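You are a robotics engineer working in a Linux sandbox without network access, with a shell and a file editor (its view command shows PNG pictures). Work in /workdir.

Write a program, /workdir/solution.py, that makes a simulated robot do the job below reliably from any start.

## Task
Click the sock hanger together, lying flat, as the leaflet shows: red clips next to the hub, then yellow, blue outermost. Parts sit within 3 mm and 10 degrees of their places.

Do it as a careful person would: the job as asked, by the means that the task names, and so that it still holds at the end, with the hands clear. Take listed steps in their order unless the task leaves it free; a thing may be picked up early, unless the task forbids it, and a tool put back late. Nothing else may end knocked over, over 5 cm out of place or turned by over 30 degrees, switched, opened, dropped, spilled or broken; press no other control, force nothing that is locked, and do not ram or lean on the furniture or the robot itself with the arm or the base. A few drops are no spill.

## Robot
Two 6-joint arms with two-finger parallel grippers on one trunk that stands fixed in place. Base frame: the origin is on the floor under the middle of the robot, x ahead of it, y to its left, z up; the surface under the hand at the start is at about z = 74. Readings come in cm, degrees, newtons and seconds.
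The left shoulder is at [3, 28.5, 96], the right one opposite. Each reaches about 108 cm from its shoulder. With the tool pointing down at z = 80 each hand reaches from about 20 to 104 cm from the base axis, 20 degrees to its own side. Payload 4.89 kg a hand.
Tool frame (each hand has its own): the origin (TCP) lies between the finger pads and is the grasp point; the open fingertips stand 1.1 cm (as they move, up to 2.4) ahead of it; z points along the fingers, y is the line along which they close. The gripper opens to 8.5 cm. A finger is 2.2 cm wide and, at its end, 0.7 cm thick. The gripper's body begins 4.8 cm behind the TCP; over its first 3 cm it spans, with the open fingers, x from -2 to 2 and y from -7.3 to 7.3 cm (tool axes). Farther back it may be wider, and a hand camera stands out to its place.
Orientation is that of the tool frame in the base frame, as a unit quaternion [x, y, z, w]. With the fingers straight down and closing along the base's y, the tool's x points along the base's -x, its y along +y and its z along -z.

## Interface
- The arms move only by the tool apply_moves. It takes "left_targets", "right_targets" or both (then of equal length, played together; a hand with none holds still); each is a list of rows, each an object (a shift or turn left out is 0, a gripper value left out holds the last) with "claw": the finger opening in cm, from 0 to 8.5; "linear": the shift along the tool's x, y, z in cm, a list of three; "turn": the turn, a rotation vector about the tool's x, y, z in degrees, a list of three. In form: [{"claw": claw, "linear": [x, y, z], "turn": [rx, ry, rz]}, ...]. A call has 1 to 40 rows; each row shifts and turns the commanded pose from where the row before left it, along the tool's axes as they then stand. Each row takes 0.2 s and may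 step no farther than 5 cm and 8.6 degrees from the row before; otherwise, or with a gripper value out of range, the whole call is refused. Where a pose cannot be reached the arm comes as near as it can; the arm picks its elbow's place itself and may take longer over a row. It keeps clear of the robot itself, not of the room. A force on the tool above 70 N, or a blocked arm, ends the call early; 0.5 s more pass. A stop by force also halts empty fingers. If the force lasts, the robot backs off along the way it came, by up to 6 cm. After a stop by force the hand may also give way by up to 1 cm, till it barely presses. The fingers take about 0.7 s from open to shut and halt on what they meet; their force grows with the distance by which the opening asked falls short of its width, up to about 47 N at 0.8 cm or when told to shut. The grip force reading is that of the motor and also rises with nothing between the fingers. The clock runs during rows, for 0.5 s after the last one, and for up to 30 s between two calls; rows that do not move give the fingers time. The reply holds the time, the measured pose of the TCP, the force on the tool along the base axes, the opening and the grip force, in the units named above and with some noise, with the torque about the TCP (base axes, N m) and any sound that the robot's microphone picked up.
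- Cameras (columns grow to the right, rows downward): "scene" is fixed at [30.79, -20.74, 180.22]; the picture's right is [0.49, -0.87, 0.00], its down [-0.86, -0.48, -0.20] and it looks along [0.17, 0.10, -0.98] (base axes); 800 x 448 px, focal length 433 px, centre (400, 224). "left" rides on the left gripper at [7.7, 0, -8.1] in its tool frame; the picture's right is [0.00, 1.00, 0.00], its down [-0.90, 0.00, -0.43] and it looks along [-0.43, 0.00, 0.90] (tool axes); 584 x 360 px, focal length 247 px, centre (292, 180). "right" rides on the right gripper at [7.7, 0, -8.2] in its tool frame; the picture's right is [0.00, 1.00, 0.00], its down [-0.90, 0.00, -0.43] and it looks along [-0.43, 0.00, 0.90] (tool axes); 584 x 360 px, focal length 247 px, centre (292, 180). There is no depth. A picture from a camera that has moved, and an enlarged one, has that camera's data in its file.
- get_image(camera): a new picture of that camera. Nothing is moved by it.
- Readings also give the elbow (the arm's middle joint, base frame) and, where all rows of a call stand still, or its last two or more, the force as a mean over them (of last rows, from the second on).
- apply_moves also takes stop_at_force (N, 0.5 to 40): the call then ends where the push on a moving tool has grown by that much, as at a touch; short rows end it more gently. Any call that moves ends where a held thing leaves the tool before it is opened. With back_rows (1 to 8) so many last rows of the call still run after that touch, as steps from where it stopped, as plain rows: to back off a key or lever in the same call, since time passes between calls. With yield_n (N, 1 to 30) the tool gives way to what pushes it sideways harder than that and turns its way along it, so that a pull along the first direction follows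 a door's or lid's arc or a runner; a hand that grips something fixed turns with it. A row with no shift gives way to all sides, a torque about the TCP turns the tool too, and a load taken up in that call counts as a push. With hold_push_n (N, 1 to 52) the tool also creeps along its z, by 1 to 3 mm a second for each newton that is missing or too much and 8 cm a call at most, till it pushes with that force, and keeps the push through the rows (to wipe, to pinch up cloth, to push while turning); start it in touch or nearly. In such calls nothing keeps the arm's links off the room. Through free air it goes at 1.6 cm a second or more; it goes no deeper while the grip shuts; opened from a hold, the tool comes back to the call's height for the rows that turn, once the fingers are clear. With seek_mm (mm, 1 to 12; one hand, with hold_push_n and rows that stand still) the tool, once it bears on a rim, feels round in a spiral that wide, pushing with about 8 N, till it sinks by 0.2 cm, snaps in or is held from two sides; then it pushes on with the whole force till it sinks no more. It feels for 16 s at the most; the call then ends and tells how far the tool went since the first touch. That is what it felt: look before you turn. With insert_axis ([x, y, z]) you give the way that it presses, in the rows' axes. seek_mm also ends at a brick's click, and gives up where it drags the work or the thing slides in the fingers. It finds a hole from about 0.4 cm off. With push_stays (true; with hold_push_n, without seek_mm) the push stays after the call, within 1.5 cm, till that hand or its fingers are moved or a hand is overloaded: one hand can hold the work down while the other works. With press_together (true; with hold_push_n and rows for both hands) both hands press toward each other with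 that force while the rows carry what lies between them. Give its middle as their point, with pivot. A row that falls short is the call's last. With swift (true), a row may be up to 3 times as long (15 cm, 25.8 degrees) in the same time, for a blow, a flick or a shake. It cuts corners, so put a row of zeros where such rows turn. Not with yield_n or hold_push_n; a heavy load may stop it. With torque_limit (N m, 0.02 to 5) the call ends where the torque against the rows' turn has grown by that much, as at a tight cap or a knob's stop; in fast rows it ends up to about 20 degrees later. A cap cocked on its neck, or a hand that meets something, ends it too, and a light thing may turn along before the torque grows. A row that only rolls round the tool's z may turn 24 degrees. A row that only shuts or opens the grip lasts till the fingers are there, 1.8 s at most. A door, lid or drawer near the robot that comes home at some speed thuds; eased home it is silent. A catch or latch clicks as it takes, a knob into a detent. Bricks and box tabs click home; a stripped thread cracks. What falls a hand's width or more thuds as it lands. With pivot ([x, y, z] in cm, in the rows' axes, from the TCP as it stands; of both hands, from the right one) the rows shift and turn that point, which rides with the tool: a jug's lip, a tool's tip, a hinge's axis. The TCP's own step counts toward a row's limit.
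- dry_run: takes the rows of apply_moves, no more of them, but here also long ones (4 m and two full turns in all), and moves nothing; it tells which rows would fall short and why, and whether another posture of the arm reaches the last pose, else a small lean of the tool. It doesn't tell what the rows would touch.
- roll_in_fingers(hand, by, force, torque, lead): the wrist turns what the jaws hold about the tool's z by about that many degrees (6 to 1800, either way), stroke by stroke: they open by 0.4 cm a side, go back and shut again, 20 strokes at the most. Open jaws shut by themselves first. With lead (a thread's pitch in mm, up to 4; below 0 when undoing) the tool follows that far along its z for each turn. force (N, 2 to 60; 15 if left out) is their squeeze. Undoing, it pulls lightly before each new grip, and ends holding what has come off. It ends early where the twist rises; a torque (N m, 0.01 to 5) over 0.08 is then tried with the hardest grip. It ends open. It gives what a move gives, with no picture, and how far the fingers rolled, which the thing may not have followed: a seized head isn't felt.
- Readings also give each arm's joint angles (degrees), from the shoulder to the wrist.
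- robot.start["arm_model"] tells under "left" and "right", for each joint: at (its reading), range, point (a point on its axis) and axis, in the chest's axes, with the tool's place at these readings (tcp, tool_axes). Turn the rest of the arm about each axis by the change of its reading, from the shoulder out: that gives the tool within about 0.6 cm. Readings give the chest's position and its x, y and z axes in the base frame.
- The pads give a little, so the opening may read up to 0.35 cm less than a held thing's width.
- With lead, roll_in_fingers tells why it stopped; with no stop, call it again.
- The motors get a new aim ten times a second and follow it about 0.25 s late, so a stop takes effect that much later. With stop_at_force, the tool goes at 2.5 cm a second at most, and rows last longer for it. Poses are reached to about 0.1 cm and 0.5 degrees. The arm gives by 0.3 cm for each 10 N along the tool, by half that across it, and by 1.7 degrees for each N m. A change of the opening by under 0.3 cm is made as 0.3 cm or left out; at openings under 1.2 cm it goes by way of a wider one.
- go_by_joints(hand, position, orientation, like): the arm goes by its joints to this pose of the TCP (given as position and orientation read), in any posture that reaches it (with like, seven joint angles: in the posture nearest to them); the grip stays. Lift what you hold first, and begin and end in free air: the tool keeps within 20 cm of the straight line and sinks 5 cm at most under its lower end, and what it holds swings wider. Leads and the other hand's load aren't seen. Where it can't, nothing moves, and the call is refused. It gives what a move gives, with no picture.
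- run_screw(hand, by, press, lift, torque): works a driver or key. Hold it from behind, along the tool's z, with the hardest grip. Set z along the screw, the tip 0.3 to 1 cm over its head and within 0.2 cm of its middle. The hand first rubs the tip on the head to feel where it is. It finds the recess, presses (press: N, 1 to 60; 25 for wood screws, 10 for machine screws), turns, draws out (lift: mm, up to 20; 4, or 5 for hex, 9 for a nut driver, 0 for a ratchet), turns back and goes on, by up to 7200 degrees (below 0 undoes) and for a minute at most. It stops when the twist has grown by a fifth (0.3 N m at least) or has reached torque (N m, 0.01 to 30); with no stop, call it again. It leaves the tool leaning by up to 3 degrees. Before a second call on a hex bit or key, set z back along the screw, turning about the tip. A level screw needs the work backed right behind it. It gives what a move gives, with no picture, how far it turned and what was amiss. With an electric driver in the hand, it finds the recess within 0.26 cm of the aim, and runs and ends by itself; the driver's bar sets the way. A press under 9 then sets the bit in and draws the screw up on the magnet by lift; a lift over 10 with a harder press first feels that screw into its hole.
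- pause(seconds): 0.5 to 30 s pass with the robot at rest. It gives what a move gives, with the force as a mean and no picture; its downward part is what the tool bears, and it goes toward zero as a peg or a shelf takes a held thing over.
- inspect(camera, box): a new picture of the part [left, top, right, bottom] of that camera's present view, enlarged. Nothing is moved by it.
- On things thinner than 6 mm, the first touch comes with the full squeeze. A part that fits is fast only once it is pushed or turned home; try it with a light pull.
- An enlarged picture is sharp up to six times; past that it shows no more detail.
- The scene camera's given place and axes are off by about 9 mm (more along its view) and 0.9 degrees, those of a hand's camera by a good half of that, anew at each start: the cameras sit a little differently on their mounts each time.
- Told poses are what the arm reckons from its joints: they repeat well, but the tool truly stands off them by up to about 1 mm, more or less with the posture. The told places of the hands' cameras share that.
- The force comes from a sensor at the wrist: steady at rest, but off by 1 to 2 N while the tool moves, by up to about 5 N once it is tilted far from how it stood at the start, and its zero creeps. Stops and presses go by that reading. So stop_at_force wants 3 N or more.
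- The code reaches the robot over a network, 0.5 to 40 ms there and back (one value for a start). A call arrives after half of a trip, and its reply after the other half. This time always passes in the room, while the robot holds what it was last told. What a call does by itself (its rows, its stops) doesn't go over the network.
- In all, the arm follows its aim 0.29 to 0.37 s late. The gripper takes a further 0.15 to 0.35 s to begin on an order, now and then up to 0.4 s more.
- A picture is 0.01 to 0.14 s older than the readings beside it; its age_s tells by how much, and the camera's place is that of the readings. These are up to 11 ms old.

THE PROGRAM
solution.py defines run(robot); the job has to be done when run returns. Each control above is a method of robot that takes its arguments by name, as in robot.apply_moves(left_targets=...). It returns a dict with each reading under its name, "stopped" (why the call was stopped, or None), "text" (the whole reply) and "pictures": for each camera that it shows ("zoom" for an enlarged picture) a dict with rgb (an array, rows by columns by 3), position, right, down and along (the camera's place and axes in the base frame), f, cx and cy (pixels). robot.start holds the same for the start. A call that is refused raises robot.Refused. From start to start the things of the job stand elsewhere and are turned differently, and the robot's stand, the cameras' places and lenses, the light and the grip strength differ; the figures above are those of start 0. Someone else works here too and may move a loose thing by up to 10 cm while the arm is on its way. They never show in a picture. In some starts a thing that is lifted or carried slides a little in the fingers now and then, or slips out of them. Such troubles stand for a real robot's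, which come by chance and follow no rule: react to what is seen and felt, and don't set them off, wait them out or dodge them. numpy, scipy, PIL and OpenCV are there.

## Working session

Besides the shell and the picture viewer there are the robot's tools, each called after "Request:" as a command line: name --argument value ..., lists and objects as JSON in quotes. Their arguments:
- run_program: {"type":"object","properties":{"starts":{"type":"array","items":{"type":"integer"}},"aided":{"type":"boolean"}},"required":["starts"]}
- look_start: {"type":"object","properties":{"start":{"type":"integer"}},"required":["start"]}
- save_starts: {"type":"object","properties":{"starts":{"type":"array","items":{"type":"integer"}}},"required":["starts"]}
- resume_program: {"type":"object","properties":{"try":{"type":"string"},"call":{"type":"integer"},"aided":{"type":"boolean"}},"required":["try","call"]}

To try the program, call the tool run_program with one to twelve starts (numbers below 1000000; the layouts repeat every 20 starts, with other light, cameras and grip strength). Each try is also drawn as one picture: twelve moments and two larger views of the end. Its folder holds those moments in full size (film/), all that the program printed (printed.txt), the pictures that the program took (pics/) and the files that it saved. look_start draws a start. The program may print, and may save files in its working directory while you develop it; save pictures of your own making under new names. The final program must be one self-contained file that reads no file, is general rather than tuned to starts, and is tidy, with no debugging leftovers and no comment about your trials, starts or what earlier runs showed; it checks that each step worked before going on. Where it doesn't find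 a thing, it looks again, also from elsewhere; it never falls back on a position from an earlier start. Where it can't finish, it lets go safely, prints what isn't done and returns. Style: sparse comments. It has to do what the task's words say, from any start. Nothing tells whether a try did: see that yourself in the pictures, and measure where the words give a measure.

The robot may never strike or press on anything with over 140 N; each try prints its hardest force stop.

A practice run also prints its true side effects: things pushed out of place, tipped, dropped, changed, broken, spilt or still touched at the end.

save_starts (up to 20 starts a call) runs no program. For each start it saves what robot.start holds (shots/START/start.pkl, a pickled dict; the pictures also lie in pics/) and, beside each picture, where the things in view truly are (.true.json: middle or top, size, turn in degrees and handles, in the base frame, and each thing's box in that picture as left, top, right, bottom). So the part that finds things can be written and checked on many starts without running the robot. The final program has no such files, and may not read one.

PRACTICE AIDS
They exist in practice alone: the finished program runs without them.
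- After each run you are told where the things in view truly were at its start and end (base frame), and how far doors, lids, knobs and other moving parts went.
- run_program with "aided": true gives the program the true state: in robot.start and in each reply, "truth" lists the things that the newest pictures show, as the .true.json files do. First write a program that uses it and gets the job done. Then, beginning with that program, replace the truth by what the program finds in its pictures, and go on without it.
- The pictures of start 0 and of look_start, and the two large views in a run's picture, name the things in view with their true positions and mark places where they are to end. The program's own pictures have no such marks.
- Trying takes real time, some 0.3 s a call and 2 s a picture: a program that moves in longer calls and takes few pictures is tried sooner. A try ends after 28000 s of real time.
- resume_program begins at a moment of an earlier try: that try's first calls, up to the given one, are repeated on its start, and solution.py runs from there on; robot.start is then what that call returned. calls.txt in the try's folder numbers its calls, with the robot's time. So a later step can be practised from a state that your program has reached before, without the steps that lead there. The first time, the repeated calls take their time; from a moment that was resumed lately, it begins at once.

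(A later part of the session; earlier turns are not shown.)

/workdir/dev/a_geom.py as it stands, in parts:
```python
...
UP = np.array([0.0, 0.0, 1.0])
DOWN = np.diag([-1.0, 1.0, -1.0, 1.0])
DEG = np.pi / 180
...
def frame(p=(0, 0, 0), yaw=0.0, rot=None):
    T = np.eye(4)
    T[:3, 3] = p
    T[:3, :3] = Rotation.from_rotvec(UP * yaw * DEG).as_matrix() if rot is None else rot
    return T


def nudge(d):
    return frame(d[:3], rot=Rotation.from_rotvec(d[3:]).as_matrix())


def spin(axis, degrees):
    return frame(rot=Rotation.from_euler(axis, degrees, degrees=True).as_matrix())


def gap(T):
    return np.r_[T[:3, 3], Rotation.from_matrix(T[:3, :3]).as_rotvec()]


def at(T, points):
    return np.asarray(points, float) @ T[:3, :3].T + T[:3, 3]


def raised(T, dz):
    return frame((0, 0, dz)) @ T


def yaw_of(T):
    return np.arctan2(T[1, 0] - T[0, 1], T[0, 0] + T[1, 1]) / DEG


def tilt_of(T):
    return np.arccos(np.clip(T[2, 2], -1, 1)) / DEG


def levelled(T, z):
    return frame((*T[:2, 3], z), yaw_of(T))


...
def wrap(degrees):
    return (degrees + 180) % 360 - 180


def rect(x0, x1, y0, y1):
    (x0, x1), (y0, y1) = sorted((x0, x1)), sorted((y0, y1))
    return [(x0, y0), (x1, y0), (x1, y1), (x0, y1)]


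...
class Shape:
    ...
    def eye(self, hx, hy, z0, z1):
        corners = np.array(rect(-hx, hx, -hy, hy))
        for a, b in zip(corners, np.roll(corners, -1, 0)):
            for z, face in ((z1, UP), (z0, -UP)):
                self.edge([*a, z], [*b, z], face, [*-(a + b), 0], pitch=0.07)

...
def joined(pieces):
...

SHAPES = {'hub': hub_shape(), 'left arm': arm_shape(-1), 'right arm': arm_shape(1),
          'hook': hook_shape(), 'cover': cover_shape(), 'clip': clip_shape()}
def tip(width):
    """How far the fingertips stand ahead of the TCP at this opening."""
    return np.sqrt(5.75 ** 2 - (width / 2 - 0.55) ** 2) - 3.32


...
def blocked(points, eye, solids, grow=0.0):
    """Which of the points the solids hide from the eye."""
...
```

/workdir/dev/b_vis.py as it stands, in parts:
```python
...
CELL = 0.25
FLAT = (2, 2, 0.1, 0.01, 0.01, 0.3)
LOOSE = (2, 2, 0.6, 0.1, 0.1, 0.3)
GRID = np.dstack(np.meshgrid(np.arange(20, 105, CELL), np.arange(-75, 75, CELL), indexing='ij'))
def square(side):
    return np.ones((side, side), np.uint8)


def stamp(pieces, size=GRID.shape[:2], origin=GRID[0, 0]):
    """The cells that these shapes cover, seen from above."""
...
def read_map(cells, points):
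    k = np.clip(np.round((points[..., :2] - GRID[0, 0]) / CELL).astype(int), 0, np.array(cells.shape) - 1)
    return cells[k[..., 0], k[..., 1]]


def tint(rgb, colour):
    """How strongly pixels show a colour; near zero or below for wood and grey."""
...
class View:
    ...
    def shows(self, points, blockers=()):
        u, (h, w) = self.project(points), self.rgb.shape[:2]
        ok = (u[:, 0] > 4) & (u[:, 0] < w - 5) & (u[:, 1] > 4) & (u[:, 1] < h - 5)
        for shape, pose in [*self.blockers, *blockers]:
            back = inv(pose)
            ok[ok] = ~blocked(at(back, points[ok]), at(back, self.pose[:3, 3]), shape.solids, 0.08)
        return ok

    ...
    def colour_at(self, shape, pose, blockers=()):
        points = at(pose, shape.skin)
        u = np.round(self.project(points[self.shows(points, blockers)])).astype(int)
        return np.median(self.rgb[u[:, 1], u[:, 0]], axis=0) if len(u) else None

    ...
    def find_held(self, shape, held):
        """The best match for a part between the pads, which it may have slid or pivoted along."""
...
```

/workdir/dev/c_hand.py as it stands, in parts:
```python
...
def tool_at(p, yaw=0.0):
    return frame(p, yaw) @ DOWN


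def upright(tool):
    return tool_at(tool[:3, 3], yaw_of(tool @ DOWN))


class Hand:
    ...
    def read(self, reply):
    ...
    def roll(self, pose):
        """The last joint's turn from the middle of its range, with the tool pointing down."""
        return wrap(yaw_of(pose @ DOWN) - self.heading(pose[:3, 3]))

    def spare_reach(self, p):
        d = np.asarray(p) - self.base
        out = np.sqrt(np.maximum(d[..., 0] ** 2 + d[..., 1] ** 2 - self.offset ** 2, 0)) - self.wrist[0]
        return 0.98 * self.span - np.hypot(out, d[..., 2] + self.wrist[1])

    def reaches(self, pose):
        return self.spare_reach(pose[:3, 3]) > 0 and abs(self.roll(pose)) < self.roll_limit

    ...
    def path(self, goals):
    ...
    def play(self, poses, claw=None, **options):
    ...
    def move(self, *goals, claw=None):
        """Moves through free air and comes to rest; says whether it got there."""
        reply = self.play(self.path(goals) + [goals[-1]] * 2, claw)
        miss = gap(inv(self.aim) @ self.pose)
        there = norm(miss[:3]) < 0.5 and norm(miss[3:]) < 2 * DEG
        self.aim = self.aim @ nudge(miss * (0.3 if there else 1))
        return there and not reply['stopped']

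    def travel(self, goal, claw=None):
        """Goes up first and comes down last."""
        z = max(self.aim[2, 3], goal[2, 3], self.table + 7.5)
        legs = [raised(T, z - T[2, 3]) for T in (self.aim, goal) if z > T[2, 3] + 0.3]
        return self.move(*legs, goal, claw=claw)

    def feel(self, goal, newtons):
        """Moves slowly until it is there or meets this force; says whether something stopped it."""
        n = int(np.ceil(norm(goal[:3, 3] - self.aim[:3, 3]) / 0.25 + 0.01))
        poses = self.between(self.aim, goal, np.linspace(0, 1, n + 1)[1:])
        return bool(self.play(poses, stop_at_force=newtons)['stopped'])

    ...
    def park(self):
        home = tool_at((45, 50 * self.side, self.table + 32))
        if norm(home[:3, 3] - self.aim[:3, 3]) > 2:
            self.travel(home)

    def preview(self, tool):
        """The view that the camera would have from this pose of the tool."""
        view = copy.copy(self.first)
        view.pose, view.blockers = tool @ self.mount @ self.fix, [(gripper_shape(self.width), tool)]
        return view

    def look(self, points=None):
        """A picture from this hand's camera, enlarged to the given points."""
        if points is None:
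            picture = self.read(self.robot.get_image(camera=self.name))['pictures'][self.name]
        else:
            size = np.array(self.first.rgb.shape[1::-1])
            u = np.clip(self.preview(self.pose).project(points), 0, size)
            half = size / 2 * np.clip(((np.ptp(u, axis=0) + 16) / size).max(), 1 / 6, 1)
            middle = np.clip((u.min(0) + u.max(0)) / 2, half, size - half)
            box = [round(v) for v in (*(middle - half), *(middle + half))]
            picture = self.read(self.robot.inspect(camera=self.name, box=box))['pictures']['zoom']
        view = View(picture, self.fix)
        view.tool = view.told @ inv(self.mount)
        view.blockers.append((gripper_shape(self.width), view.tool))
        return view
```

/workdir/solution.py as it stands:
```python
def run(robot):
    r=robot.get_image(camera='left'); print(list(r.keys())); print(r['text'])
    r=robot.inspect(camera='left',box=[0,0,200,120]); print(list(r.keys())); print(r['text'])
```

```bash
cd /workdir && python3 - <<'E'
c=open('dev/c_hand.py').read()
c=c.replace("self.read(self.robot.get_image(camera=self.name))","self.robot.get_image(camera=self.name)").replace("self.read(self.robot.inspect(camera=self.name, box=box))","self.robot.inspect(camera=self.name, box=box)")
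open('dev/c_hand.py','w').write(c)
E
cat > dev/d_job.py <<'E'
# ---------------------------------------------------------------- the job

TABLE = 74.0
LIFT = 3.2
HARDEST_PRESS = 58
# Ways to take a part: x, y, height of the fingertips, yaw, width. The first is close enough to the eye to press with.
GRIPS = {
    'hub': [(0, 0, 0.6, 90, 5.4), (0, -2.2, 0.6, 90, 4.0)],
    'right arm': [(1.3, 0, 0.6, 0, 2.2), (7.3, -0.26, 0.15, 0, 2.7), (11.7, -0.26, 0.15, 0, 2.7)],
    'left arm': [(-1.3, 0, 0.6, 0, 2.2), (-7.3, -0.26, 0.15, 0, 2.7), (-11.7, -0.26, 0.15, 0, 2.7)],
    'hook': [(0, 0.5, 0.6, 90, 2.3), (0, 3.0, 0.3, 90, 1.0), (2.45, 7.2, 0.3, 90, 0.9)],
    'cover': [(0, 0, 0.25, 90, 5.4)],
    'clip': [(0, -0.5, 0.6, 90, 1.8), (0, -3.4, 0.4, 90, 1.8)],
}
CLIP_COLOURS = ('red', 'yellow', 'blue')
HAND_CORNERS = np.array([(x, y, z) for x, w, z in ((-3, 7.5, -4.5), (3, 7.5, -4.5), (11, 3, -6)) for y in (-w, w)])


class Again(Exception):
    """This attempt came to nothing; the step may be tried anew."""


class Failed(Exception):
    pass


class Part:
    def __init__(self, name, kind, colour, base=None, seat=(0, 0, 0)):
        self.name, self.kind, self.colour, self.base = name, kind, colour, base
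        self.shape, self.seat = SHAPES[kind], frame(seat)
        self.place = base.place @ self.seat if base else self.seat
        self.pose, self.lost, self.mounted, self.misses = None, True, base is None, 0

    def target(self):
        return self.base.pose @ self.seat

    def outline(self, near=None, within=4.5):
        points = self.shape.point[::3]
        return points if near is None else points[norm((points - near)[:, :2], axis=1) < within]


def tool_for(pose, held):
    """Where the tool goes to bring a held part to this pose; it leans only if it must."""
    tool = pose @ inv(held)
    if tilt_of(tool @ DOWN) < 2.5:
        tool = upright(tool)
    return frame(pose[:3, 3] - at(tool, held[:3, 3])) @ tool


class Job:
    def __init__(self, robot):
        self.hands = [Hand(robot, name, TABLE) for name in ('left', 'right')]
        self.hub = hub = Part('hub', 'hub', 'white')
        arms = {k: Part(name, name, 'teal', hub, (2.1 * k, 0, 0)) for k, name in ((1, 'right arm'), (-1, 'left arm'))}
        self.parts = [hub, *arms.values(), Part('hook', 'hook', 'teal', hub, (0, 2.4, 0)),
                      Part('cover', 'cover', 'white', hub, (0, 0, 1.4))]
        self.parts += [Part(f'{colour} clip of the {arm.name}', 'clip', colour, arm, (x * k, -0.8, 0))
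                       for colour, x in zip(CLIP_COLOURS, (5, 9.5, 14)) for k, arm in arms.items()]
        self.bare = np.zeros(GRID.shape[:2], np.uint8)
        self.leaflet = np.zeros(GRID.shape[:2])

    def do(self):
        self.survey()
        first, second = sorted(self.hands, key=lambda hand: norm(hand.base - self.hub.pose[:3, 3]))
        self.persist(self.calibrate, first)
        self.persist(self.make_room, [first])
        self.persist(self.calibrate, second)
        for part in self.parts[1:]:
            self.persist(self.mount, part)

    def persist(self, step, *args):
        for _ in range(12):
            try:
                return step(*args)
            except Again as trouble:
                print('Trying again:', trouble)
                last = trouble
        raise Failed(last)

    def use(self, hand):
        for other in self.hands:
            if other is not hand:
                other.park()
        return hand

    def nearest_hand(self, pose):
        return min(self.hands, key=lambda hand: norm(hand.base - pose[:3, 3]))

    def others(self, *parts):
        return [(p.shape, p.pose) for p in self.parts if p not in parts and not p.lost]

    def hanger(self):
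        return [p for p in self.parts if p.mounted]

    def place(self, part, pose):
        """Notes where a part is; what is clicked to it goes along."""
        for other in self.hanger() if part.mounted else [part]:
            other.pose, other.lost = pose @ inv(part.place) @ other.place, False

    def lose(self, part, why):
        for other in self.hanger() if part.mounted else [part]:
            other.lost, other.misses = True, 0
        return Again(f'the {part.name} {why}')

    # ------------------------------------------------------------ finding

    def survey(self):
        for hand in self.hands:
            hand.move(raised(hand.aim, max(0, hand.table + 34 - hand.aim[2, 3])))
        wood, edges = self.bare > 0, self.bare > 0
        for hand in self.hands:
            for x in (42, 66):
                hand.travel(tool_at((x, 22 * hand.side, hand.table + 34)), 8.5)
                view = hand.look()
                warm, sharp = view.wood(hand.table)
                wood, edges = wood | warm, edges | sharp
                self.recognise(hand, view, self.parts, 0.14)
        self.find(self.hub)

        hub = self.hub.pose[:2, 3]
        from_hub = norm(GRID - hub, axis=2)
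        _, blots, stats, _ = cv2.connectedComponentsWithStats((~wood | edges).astype(np.uint8))
        bare = (blots == 0) | (stats[blots, cv2.CC_STAT_AREA] < 5 / CELL ** 2) | (from_hub < 6.5)
        _, patches = cv2.connectedComponents(cv2.morphologyEx(bare.astype(np.uint8), cv2.MORPH_OPEN, square(11)))
        self.bare = (patches == read_map(patches, hub)).astype(np.uint8)

        # The leaflet leans back from where the bare table ends behind the hub.
        behind = np.maximum.accumulate((self.bare == 0) & (GRID[..., 0] > hub[0]), axis=0)
        behind &= (self.bare[np.searchsorted(GRID[:, 0, 0], hub[0])] > 0) & (np.abs(GRID[..., 1] - hub[1]) < 25)
        self.leaflet = 2 * CELL * cv2.distanceTransform(behind.astype(np.uint8), cv2.DIST_L2, 5)

    def recognise(self, hand, view, parts, least):
        """Looks for lost parts in a wide view and confirms each in an enlarged one."""
        for part in parts:
            if not part.lost:
                continue
            shape, colour = part.shape, part.colour
            if part.mounted and len(self.hanger()) > 1:
                shape, colour = joined([(p.shape, p.place) for p in self.hanger()]), 'teal'
            alike = [(p.shape, p.pose) for p in self.parts if not p.lost and p.colour == colour]
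            ignore = (cv2.dilate(stamp(alike), square(5)) > 0) | (self.leaflet > 3)
            for merit, guess in view.spot(shape, colour, hand.table + 0.3, ignore):
                if merit < least or not view.shows(at(guess, shape.corners)).mean() > 0.7:
                    continue
                close = hand.look(at(guess, shape.corners))
                yaws = range(0, 360, 10) if shape is SHAPES['hub'] else (0, -4, 4, 180, 176, 184)
                match = close.find(shape, guess, 1.5, yaws, LOOSE)
                if self.credible(hand, close, part, match, 0.72):
                    self.place(part, self.settled(hand, part, match.pose))
                    break

    def credible(self, hand, view, part, match, score):
        if match.score < score or match.count < 40 or not -1.5 < match.pose[2, 3] - hand.table < 4:
            return False
        if part.kind != 'clip':
            return True
        rgb = view.colour_at(part.shape, match.pose)
        return rgb is None or max(CLIP_COLOURS, key=lambda colour: tint(rgb, colour)) == part.colour

    def settled(self, hand, part, pose):
        if part.mounted:
            return levelled(pose, hand.table + part.place[2, 3])
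        return levelled(pose, pose[2, 3]) if tilt_of(pose) * DEG * part.shape.radius < 0.2 else pose

    def find(self, part):
        if not part.lost:
            return
        places = [] if part.pose is None else [(*at(part.pose, part.shape.middle)[:2] + shift, height)
                                                for shift, height in (((-3, 0), 16), ((-6, 0), 34))]
        places += [(x, y, 34) for y in (0, 30, -30) for x in (46, 64)]
        for x, y, height in places:
            hand = self.use(self.nearest_hand(frame((x, y, 0))))
            hand.travel(tool_at((x, y, hand.table + height)), 8.5)
            self.recognise(hand, hand.look(), [part], 0.05)
            if not part.lost:
                return
        raise Failed(f'the {part.name} is nowhere to be seen')

    def measure(self, hand, part):
        view = hand.look(at(part.pose, part.outline()))
        match = view.find(part.shape, part.pose, 1.4, spread=FLAT if part.mounted else LOOSE, blockers=self.others(part))
        if not self.credible(hand, view, part, match, 0.7):
            raise self.lose(part, 'is not where it was')
        self.place(part, self.settled(hand, part, match.pose))

    def room(self, *parts):
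        """For each cell, the distance to the nearest thing but these parts."""
        return CELL * cv2.distanceTransform(self.bare & (1 - stamp(self.others(*parts))), cv2.DIST_L2, 5)

    def near_leaflet(self, hand, tools, points):
        points = np.concatenate([at(tool, np.r_[points, HAND_CORNERS]) for tool in tools])
        return (read_map(self.leaflet, points + (1.5, 0, 0)) > np.maximum(points[:, 2] - hand.table, 0.5)).any()

    # ------------------------------------------------------------ getting ready

    def calibrate(self, hand):
        """Finds how the camera sits, from views all round the hub and a touch of the table."""
        hub, seen = self.hub, []
        self.find(hub)
        self.use(hand)
        for yaw, ahead, height in ((0, 3, 12.5), (-70, 5, 7.5), (70, 5, 7.5), (0, 0, 7.5)):
            hand.travel(tool_at(hub.pose[:3, 3] + at(frame(yaw=yaw), (ahead, 0, height)), yaw), 8.5)
            view = hand.look(at(hub.pose, hub.shape.corners * 1.3))
            match = view.find(hub.shape, hub.pose, 1.8, (0, -4, 4), (2, 2, 0.6, 0.03, 0.03, 0.3))
            if match.score < 0.6:
                raise self.lose(hub, 'is not where it was')
            cover = inv(match.info + 0.01 * np.eye(6)) + np.diag([0.02] * 3 + [0.001] * 3) ** 2
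            seen.append((view.told, inv(view.pose) @ match.pose, np.linalg.cholesky(inv(cover)).T))

        def hub_pose(x):
            return levelled(hub.pose, hand.table) @ frame((x[6], x[7], 0), x[8])

        def errors(x):
            return np.concatenate([x[:6] / (1, 1, 1, 0.02, 0.02, 0.02)] +
                                  [weight @ gap(inv(told @ nudge(x[:6]) @ part) @ hub_pose(x)) for told, part, weight in seen])

        result = least_squares(errors, np.zeros(9))
        if np.abs(result.fun).max() > 8:
            raise self.lose(hub, 'did not lie still')

        spots = GRID[self.room() > 3.5]
        spot = spots[norm(spots - hub.pose[:2, 3] + (7, 0), axis=1).argmin()]
        touch = tool_at((*spot, hand.table + tip(0)))
        hand.travel(raised(touch, 2), 0)
        touched = hand.feel(raised(touch, -2), 4)
        rise = hand.pose[2, 3] - touch[2, 3]
        hand.move(raised(touch, 5))
        if not touched:
            raise Again('the table was not felt')
        hand.fix = inv(hand.mount) @ frame((0, 0, -rise)) @ hand.mount @ nudge(result.x[:6])
        self.place(hub, raised(hub_pose(result.x), rise))
        hand.table += rise

    def make_room(self, hands):
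        """Shifts the hanger if it has no room where it lies or a seat is out of reach."""
        self.find(self.hub)
        room, now = self.room(*self.hanger()), self.hub.pose
        outline = np.concatenate([at(p.place, p.shape.corners) for p in self.parts])
        seats = [(self.nearest_hand(p.pose), p.place[:3, 3] + 7 * UP) for p in self.parts if not p.mounted and not p.lost]

        def margin(places, yaw):
            body = places[:, None] + at(frame(yaw=yaw), outline)
            margins = [read_map(room, body).min(1) - 0.4, read_map(room, body + (3.5, 0, 0)).min(1) - 0.4]
            return np.min(margins + [hand.spare_reach(places + at(frame(yaw=yaw), p)) - 2 for hand, p in seats], axis=0)

        if margin(now[None, :3, 3], yaw_of(now))[0] > 0:
            return
        shifts = np.array([(x, y, 0) for x in range(-20, 21) for y in range(-16, 17)], float)
        options = []
        for yaw in range(-130, -49, 5):
            merit = np.minimum(margin(now[:3, 3] + shifts, yaw), 2) - 0.05 * norm(shifts, axis=1)
            options.append((merit.max() - 0.005 * abs(wrap(yaw - yaw_of(now))), yaw, merit.argmax()))
        _, yaw, k = max(options)
        if margin(now[None, :3, 3] + shifts[k], yaw)[0] < margin(now[None, :3, 3], yaw_of(now))[0] + 0.5:
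            return
        handle = [p for p in self.hanger() if p.kind in ('hub', 'right arm', 'cover')][-1]
        hand = self.use(min(hands, key=lambda h: norm(h.base - now[:3, 3])))
        goal = frame(now[:3, 3] + shifts[k], yaw) @ handle.place
        held, _ = self.pick(hand, handle, goal)
        self.put_down(hand, handle, held, goal, 0.5)
        self.measure(hand, handle)

    # ------------------------------------------------------------ handling

    def fingers_fit(self, part, tool, width):
        tips = [(x, k * (width / 2 + y), tip(width)) for x in np.linspace(-1.1, 1.1, 5) for y in (0.1, 0.8, 1.45) for k in (1, -1)]
        return not any(blocked(at(inv(pose) @ tool, tips), at(inv(pose), tool[:3, 3] + 100 * UP), shape.solids, 0.05).any()
                       for shape, pose in self.others(part))

    def choose_grip(self, hand, part, goal):
        options = []
        for turn in range(0, 180, 30) if part.kind == 'cover' and not part.mounted else [0]:
            for rank, (x, y, z, yaw, width) in enumerate(GRIPS[part.kind]):
                for flip in (0, 180):
                    grip = tool_at((x, y, z + tip(width)), yaw + flip)
                    start, end = part.pose @ frame(yaw=turn) @ grip, goal @ grip
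                    a, b = hand.roll(start), hand.roll(end)
                    cost = (300 * rank + 0.3 * (abs(a) + abs(b)) + 0.5 * abs(a - b) + 200 * (not hand.reaches(end))
                            + 2000 * (not self.fingers_fit(part, start, width)))
                    if hand.reaches(start):
                        options.append((cost, turn, grip, width, rank))
        if not options:
            raise Failed(f'the {part.name} is out of reach')
        options.sort(key=lambda option: option[0])
        return options[part.misses % len(options)][1:]

    def pick(self, hand, part, goal):
        """Grips a part; gives its pose in the hand, and whether the grip is one to press with."""
        turn, grip, width, rank = self.choose_grip(hand, part, goal)
        part.pose = part.pose @ frame(yaw=turn)
        hand.travel(upright(raised(part.pose @ grip, 6)), width + 1.4)
        self.measure(hand, part)
        tool = part.pose @ grip
        hand.move(tool @ frame((0, 0, -1.9)))
        hand.feel(tool, 6)
        if norm(hand.pose[:3, 3] - tool[:3, 3]) < 0.35:
            hand.grip(0)
            view = hand.look(at(part.pose, part.outline(grip[:3, 3])))
            match = view.find_held(part.shape, inv(view.tool) @ part.pose)
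            if abs(hand.width - width) < 0.35 and match.score > 0.65:
                hand.holding, part.misses = (part, hand.width), 0
                return inv(view.tool) @ match.pose, rank == 0
        self.let_go(hand, width)
        self.measure(hand, part)
        part.misses += 1
        raise Again(f'the fingers did not get the {part.name}')

    def let_go(self, hand, width):
        hand.aim, hand.holding = hand.pose, None
        hand.play([hand.aim] * 2, min(8.5, width + 1))
        hand.move(hand.aim @ frame((0, 0, -1.5)), upright(raised(hand.aim, 6)))

    def keep_hold(self, hand, held):
        part, width = hand.holding
        if abs(hand.width - width) > 0.35 or 'left the tool' in str(hand.reply['stopped']):
            self.place(part, levelled(hand.pose @ held, hand.table))
            self.let_go(hand, width)
            raise self.lose(part, 'slipped out')

    def carry(self, hand, held, goal, lift):
        part = hand.holding[0]
        start = raised(hand.aim, lift)
        for back in (0, 4, 8, 12):
            way = [start] + [frame((-back, 0, 0)) @ T for T in (start, goal) if back] + [goal]
            if not self.near_leaflet(hand, hand.path(way), at(held, part.shape.corners)):
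                break
        else:
            way = [start, goal]
        there = hand.move(*way)
        self.keep_hold(hand, held)
        return there

    def put_down(self, hand, part, held, pose, lift):
        tool = tool_for(pose, held)
        self.carry(hand, held, raised(tool, lift), lift)
        hand.feel(raised(hand.aim, -lift - 1.5), 4)
        self.keep_hold(hand, held)
        self.place(part, self.settled(hand, part, hand.pose @ held))
        self.let_go(hand, hand.width)

    def put_aside(self, hand, part, held):
        """Lays a held part flat on bare table, turned as it is wanted where the wrist allows."""
        room, here = self.room(part), hand.pose @ held
        body = np.r_[part.outline(), at(inv(held), [(x, y, 0) for x in (-1.5, 1.5) for y in (-3.5, 3.5)])]
        places = np.c_[GRID[::6, ::6].reshape(-1, 2), np.full(GRID[::6, ::6, 0].size, hand.table)]
        places = places[(read_map(room, places) > 1) & (hand.spare_reach(places + 8 * UP) > 4)]
        options = []
        for turn in range(-150, 181, 30):
            yaw = yaw_of(part.target()) + turn
            clear = read_map(room, places[:, None] + at(frame(yaw=yaw), body)).min(1)
            merit = (np.minimum(clear, 2) - 0.02 * norm(places - here[:3, 3], axis=1)
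                     - 0.02 * norm(places - part.target()[:3, 3], axis=1))
            pose = frame(places[merit.argmax()], yaw)
            if hand.reaches(pose @ inv(held)):
                options.append((merit.max() - 0.004 * abs(turn), pose))
        self.put_down(hand, part, held, max(options, key=lambda option: option[0])[1], LIFT)

    # ------------------------------------------------------------ clicking

    def mount(self, part):
        self.find(part)
        self.make_room(self.hands)
        here, there = part.pose[:3, 3] + 8 * UP, part.target()[:3, 3] + 6 * UP
        hand = self.use(min(self.hands, key=lambda h: norm(here - h.base) + 100 * (h.spare_reach(here) < 0)
                            + 50 * (h.spare_reach(there) < 0)))
        held, firm = self.pick(hand, part, part.target())
        snaps = hand.snaps
        if not (hand.reaches(tool_for(part.target(), held)) and self.thread(hand, part, held)):
            self.put_aside(hand, part, held)
            raise Again(f'the {part.name} needs another grip')
        if firm:
            self.press(hand, snaps)
        self.let_go(hand, hand.holding[1])
        self.check(hand, part)
        if hand.snaps == snaps:
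            tool = part.pose @ tool_at((0, 0, part.shape.corners[:, 2].max() + tip(0)), GRIPS[part.kind][0][3])
            tool = min(tool, tool @ spin('z', 180), key=lambda T: abs(hand.roll(T)))
            hand.travel(raised(tool, 1.2), 0)
            hand.feel(raised(tool, -0.3), 6)
            self.press(hand, snaps)
            hand.aim = hand.pose
            hand.move(raised(hand.aim, 6), claw=6)
            self.check(hand, part)
        if hand.snaps == snaps:
            raise Again(f'the {part.name} did not click')
        part.mounted = True

    def vantage(self, hand, part, held):
        """A pose above the seat from which the camera sees much of it past the held part."""
        base, target = part.base, part.target()
        above = raised(tool_for(target, held), LIFT - part.seat[2, 3] / 2)
        options = []
        for ahead in (0, 2.5, 5):
            for side in (0, -2.2, 2.2, -4.4, 4.4):
                tool = frame(upright(above)[:3, :3] @ (-ahead, side, 0)) @ above
                blockers = self.others(part, base) + [(part.shape, tool @ held)]
                points = hand.preview(tool).edges(base.shape, base.pose, blockers)[0]
                seen = (norm((points - part.seat[:3, 3])[:, :2], axis=1) < 3.6).sum()
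                risky = not hand.reaches(tool) or self.near_leaflet(hand, [tool], at(held, part.shape.corners))
                options.append((seen * (1 - 0.04 * np.hypot(ahead, side)) - 1000 * risky, tool))
        return max(options, key=lambda option: option[0])[1]

    def thread(self, hand, part, held):
        """Sets the held part on its stud; says whether it went on. Keeps its pose in the hand up to date."""
        base = part.base
        for lift in (LIFT, 2, 2):
            self.carry(hand, held, self.vantage(hand, part, held), lift)
            view = hand.look(np.r_[at(base.pose, base.outline(part.seat[:3, 3])), at(hand.pose @ held, part.outline(0, 3.5))])
            mine = view.find_held(part.shape, held)
            if mine.score < 0.65:
                hand.play([hand.aim])
                self.keep_hold(hand, held)
                return False
            held[:] = inv(view.tool) @ mine.pose
            match = view.find(base.shape, base.pose, blockers=self.others(part, base) + [(part.shape, mine.pose)])
            if match.score < 0.65:
                self.put_down(hand, part, held, part.pose, 1)
                raise self.lose(self.hub, 'is not where it was')
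            self.place(base, self.settled(hand, base, match.pose))

            tool = tool_for(part.target(), held)
            if tilt_of(tool @ DOWN) > 20:
                return False
            hand.move(raised(tool, hand.aim[2, 3] - tool[2, 3]), raised(tool, 1.2))
            self.keep_hold(hand, held)
            hand.feel(raised(tool, -0.3), 6)
            self.keep_hold(hand, held)
            if hand.pose[2, 3] - tool[2, 3] < 0.35:
                return True
        return False

    def press(self, hand, snaps):
        for _ in range(14):
            if hand.snaps > snaps or hand.force[2] > HARDEST_PRESS - 6:
                break
            if hand.play([raised(hand.aim, -0.25)])['stopped']:
                break

    def check(self, hand, part):
        """Sees that the part lies on its seat."""
        base, part.pose = part.base, part.target()
        view = hand.look(at(part.pose, np.r_[part.outline(0, 7), (4, 4, 0) * np.c_[rect(-1, 1, -1, 1), np.zeros(4)]]))
        mine = view.find(part.shape, part.pose, spread=LOOSE, blockers=self.others(part))
        if mine.score < 0.65:
            raise self.lose(part, 'is not on its seat')
        part.pose = mine.pose
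        match = view.find(base.shape, base.pose, blockers=self.others(base))
        if match.score > 0.65:
            self.place(base, self.settled(hand, base, match.pose))
        off = gap(inv(part.target()) @ part.pose)
        if norm(off[:3]) > 0.3 or norm(off[3:5] if part.kind == 'cover' else off[3:]) > 8 * DEG:
            raise Again(f'the {part.name} is not on its seat')

    def clear(self):
        for hand in self.hands:
            if hand.holding:
                hand.feel(raised(hand.aim, hand.table + tip(hand.width) - hand.aim[2, 3]), 4)
                self.let_go(hand, hand.width)
            hand.park()


def run(robot):
    job = Job(robot)
    try:
        job.do()
    except (Failed, robot.Refused) as trouble:
        print('Stopped:', trouble)
    job.clear()
    missing = [part.name for part in job.parts if not part.mounted]
    print('Not clicked on: ' + ', '.join(missing) if missing else 'The hanger is clicked together.')
E
cat > dev/dbg.py <<'E'


# ================= development hooks
import os as _os, pickle as _pickle, time as _time, sys as _sys, traceback as _tb
_N=[0]; _LOG=open('log.txt','w'); _T0=_time.time()
def log(*a): print(*a,file=_LOG,flush=True)
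_print=print
def print(*a,**k):
    _print(*a,**k)
    if 'file' not in k: log('>>>',*a)
def overlay(view,items,name):
    img=view.rgb.copy()
    for (shape,pose,bl),col in zip(items,[(255,0,255),(255,128,0),(0,0,255)]*4):
        for q in view.edges(shape,pose,bl)[1]:
            cv2.circle(img,tuple(np.round(q*8).astype(int)),6,col,-1,cv2.LINE_AA,3)
    _N[0]+=1
    cv2.imwrite('ov%03d_%s.jpg'%(_N[0],name.replace(' ','_')),img[...,::-1])
def f3(T):
    g=gap(T); return '[%.2f %.2f %.2f | %.1f %.1f %.1f]'%(*g[:3],*g[3:]/DEG)
def _kind(shape): return next((k for k,s in SHAPES.items() if s is shape),'joined')
_VIEWS=[]
def _wrap(cls,name,after):
    f=getattr(cls,name)
    def g(self,*a,**k):
        r=f(self,*a,**k); after(self,r,_sys._getframe(1).f_code.co_name,*a,**k); return r
    setattr(cls,name,g)
def _a(v,m,who,shape,guess,*a,**k):
    overlay(v,[(shape,m.pose,k.get('blockers',()))],who+'_'+_kind(shape))
    log('  ov%03d'%_N[0],who,_kind(shape),'score %.2f n %d'%(m.score,m.count),'moved',f3(inv(guess)@m.pose),'at',np.round(m.pose[:3,3],2),'yaw %.1f tilt %.1f'%(yaw_of(m.pose),tilt_of(m.pose)))
_wrap(View,'find',_a)
def _a(v,m,who,shape,held):
    overlay(v,[(shape,m.pose,())],who+'_held_'+_kind(shape))
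    log('  ov%03d'%_N[0],who,'held',_kind(shape),'score %.2f n %d'%(m.score,m.count),'moved',f3(inv(v.tool@held)@m.pose))
_wrap(View,'find_held',_a)
def _a(h,r,who,poses,claw=None,**k):
    extra=[l for l in r['text'].split('\n') if l.startswith(('heard','stopped'))]
    fr=_sys._getframe(2); names=[]
    while fr and len(names)<3:
        if fr.f_code.co_name not in('g','persist'): names.append(fr.f_code.co_name)
        fr=fr.f_back
    log('    t%.0f'%r['time'],h.name[0],'<'.join(names),np.round(h.pose[:3,3],2),'yaw %.0f'%yaw_of(h.pose@DOWN),'miss',np.round(h.pose[:3,3]-poses[-1][:3,3],2),'F',h.force,'w',h.width,r['stopped'] or '',extra or '')
_wrap(Hand,'play',_a)
def _a(h,v,who,*a,**k):
    _VIEWS.append(dict(hand=h.name,who=who,n=_N[0]+1,jpg=cv2.imencode('.png',v.rgb)[1],f=v.f,centre=v.centre,told=v.told,pose=v.pose,tool=v.tool,width=h.width,table=h.table))
_wrap(Hand,'look',_a)
def _a(j,r,who,hand): log('calibrated',hand.name,f3(hand.fix),'table %.2f'%hand.table)
_wrap(Job,'calibrate',_a)
_ls=least_squares
def least_squares(*a,**k):
    r=_ls(*a,**k); log('  residual %.1f'%np.abs(r.fun).max()); return r
def _a(j,r,who):
    cv2.imwrite('map.png',np.dstack([j.bare*120,j.bare*120+stamp(j.others())*100,np.clip(j.leaflet*20,0,255).astype(np.uint8)])[::-1,::-1]); log('survey lost',[p.name for p in j.parts if p.lost])
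_wrap(Job,'survey',_a)
def _a(j,r,who,hand,part): log('  CHECK',part.name,f3(inv(part.target())@part.pose))
_wrap(Job,'check',_a)
def _a(j,r,who,part): log('MOUNTED',part.name,'real %.0f'%(_time.time()-_T0))
_wrap(Job,'mount',_a)
def _a(j,r,who,hand,part,held): log('  THREAD',r,'above seat',f3(inv(part.target())@hand.pose@held))
_wrap(Job,'thread',_a)
_run=run
def run(robot):
    try: _run(robot)
    except Exception: log(_tb.format_exc()); raise
    finally:
        _pickle.dump(_VIEWS,open('views.pkl','wb'))
E
cat > mk.sh <<'E'
#!/bin/bash
cd /workdir
if [ "$1" = final ]; then cat dev/a_geom.py dev/b_vis.py dev/c_hand.py dev/d_job.py > solution.py
else cat dev/a_geom.py dev/b_vis.py dev/c_hand.py dev/d_job.py dev/dbg.py $@ > solution.py; fi
python3 -m py_compile solution.py && wc -l solution.py
E
chmod +x mk.sh; ./mk.sh; python3 -m pyflakes solution.py 2>&1 | head
```

```text
1147 solution.py
python3.13: No module named pyflakes
```

Request:
run_program --starts '[0]'

```text
start 0: the program ran to its end; ended at 358 s after 227 calls; force stops 0; side effects: none; picture: runs/010_start0/film.png
truly, at the start (base frame, cm): hanger hub middle [60.3, -6.0, 75.0], turned -111.0 degrees; left hanger arm middle [57.4, 31.4, 75.2], turned 7.0 degrees; right hanger arm middle [57.7, 26.0, 75.2], turned 7.0 degrees; hanger hook middle [64.5, 20.9, 75.2], turned -83.0 degrees; hub cover middle [51.1, 19.4, 75.0], turned -83.0 degrees; red sock clip middle [64.3, -32.1, 75.1], turned -85.0 degrees; yellow sock clip middle [52.1, -43.5, 75.1], turned -85.0 degrees; blue sock clip middle [51.7, -38.4, 75.1], turned -85.0 degrees; red sock clip middle [65.1, -42.5, 75.1], turned -85.0 degrees; yellow sock clip middle [51.3, -33.2, 75.1], turned -85.0 degrees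; blue sock clip middle [64.7, -37.3, 75.1], turned -85.0 degrees; grey clip tray middle [57.0, -37.9, 74.5], turned -85.0 degrees; grey arm tray middle [57.9, 25.5, 74.5], turned -83.0 degrees; sock hanger leaflet middle [89.4, -2.8, 87.3], turned -85.0 degrees
truly, at the end (base frame, cm): hanger hub middle [60.5, -5.9, 75.1], turned -112.0 degrees; left hanger arm middle [63.8, 2.9, 74.7], turned -112.0 degrees; right hanger arm middle [56.9, -14.6, 74.7], turned -111.0 degrees; hanger hook middle [67.0, -8.3, 74.7], turned -110.0 degrees; hub cover middle [60.5, -5.9, 76.0], turned -105.0 degrees; red sock clip middle [54.3, -11.1, 74.6], turned -111.0 degrees; yellow sock clip middle [61.3, 6.3, 74.6], turned -112.0 degrees; blue sock clip middle [51.1, -19.5, 74.6], turned -111.0 degrees; red sock clip middle [59.6, 2.1, 74.6], turned -112.0 degrees; yellow sock clip middle [52.7, -15.3, 74.6], turned -111.0 degrees; blue sock clip middle [63.0, 10.5, 74.6], turned -112.0 degrees; grey clip tray middle [57.0, -37.9, 74.5], turned -85.0 degrees; grey arm tray middle [57.9, 25.5, 74.5], turned -83.0 degrees
The hanger is clicked together.
```

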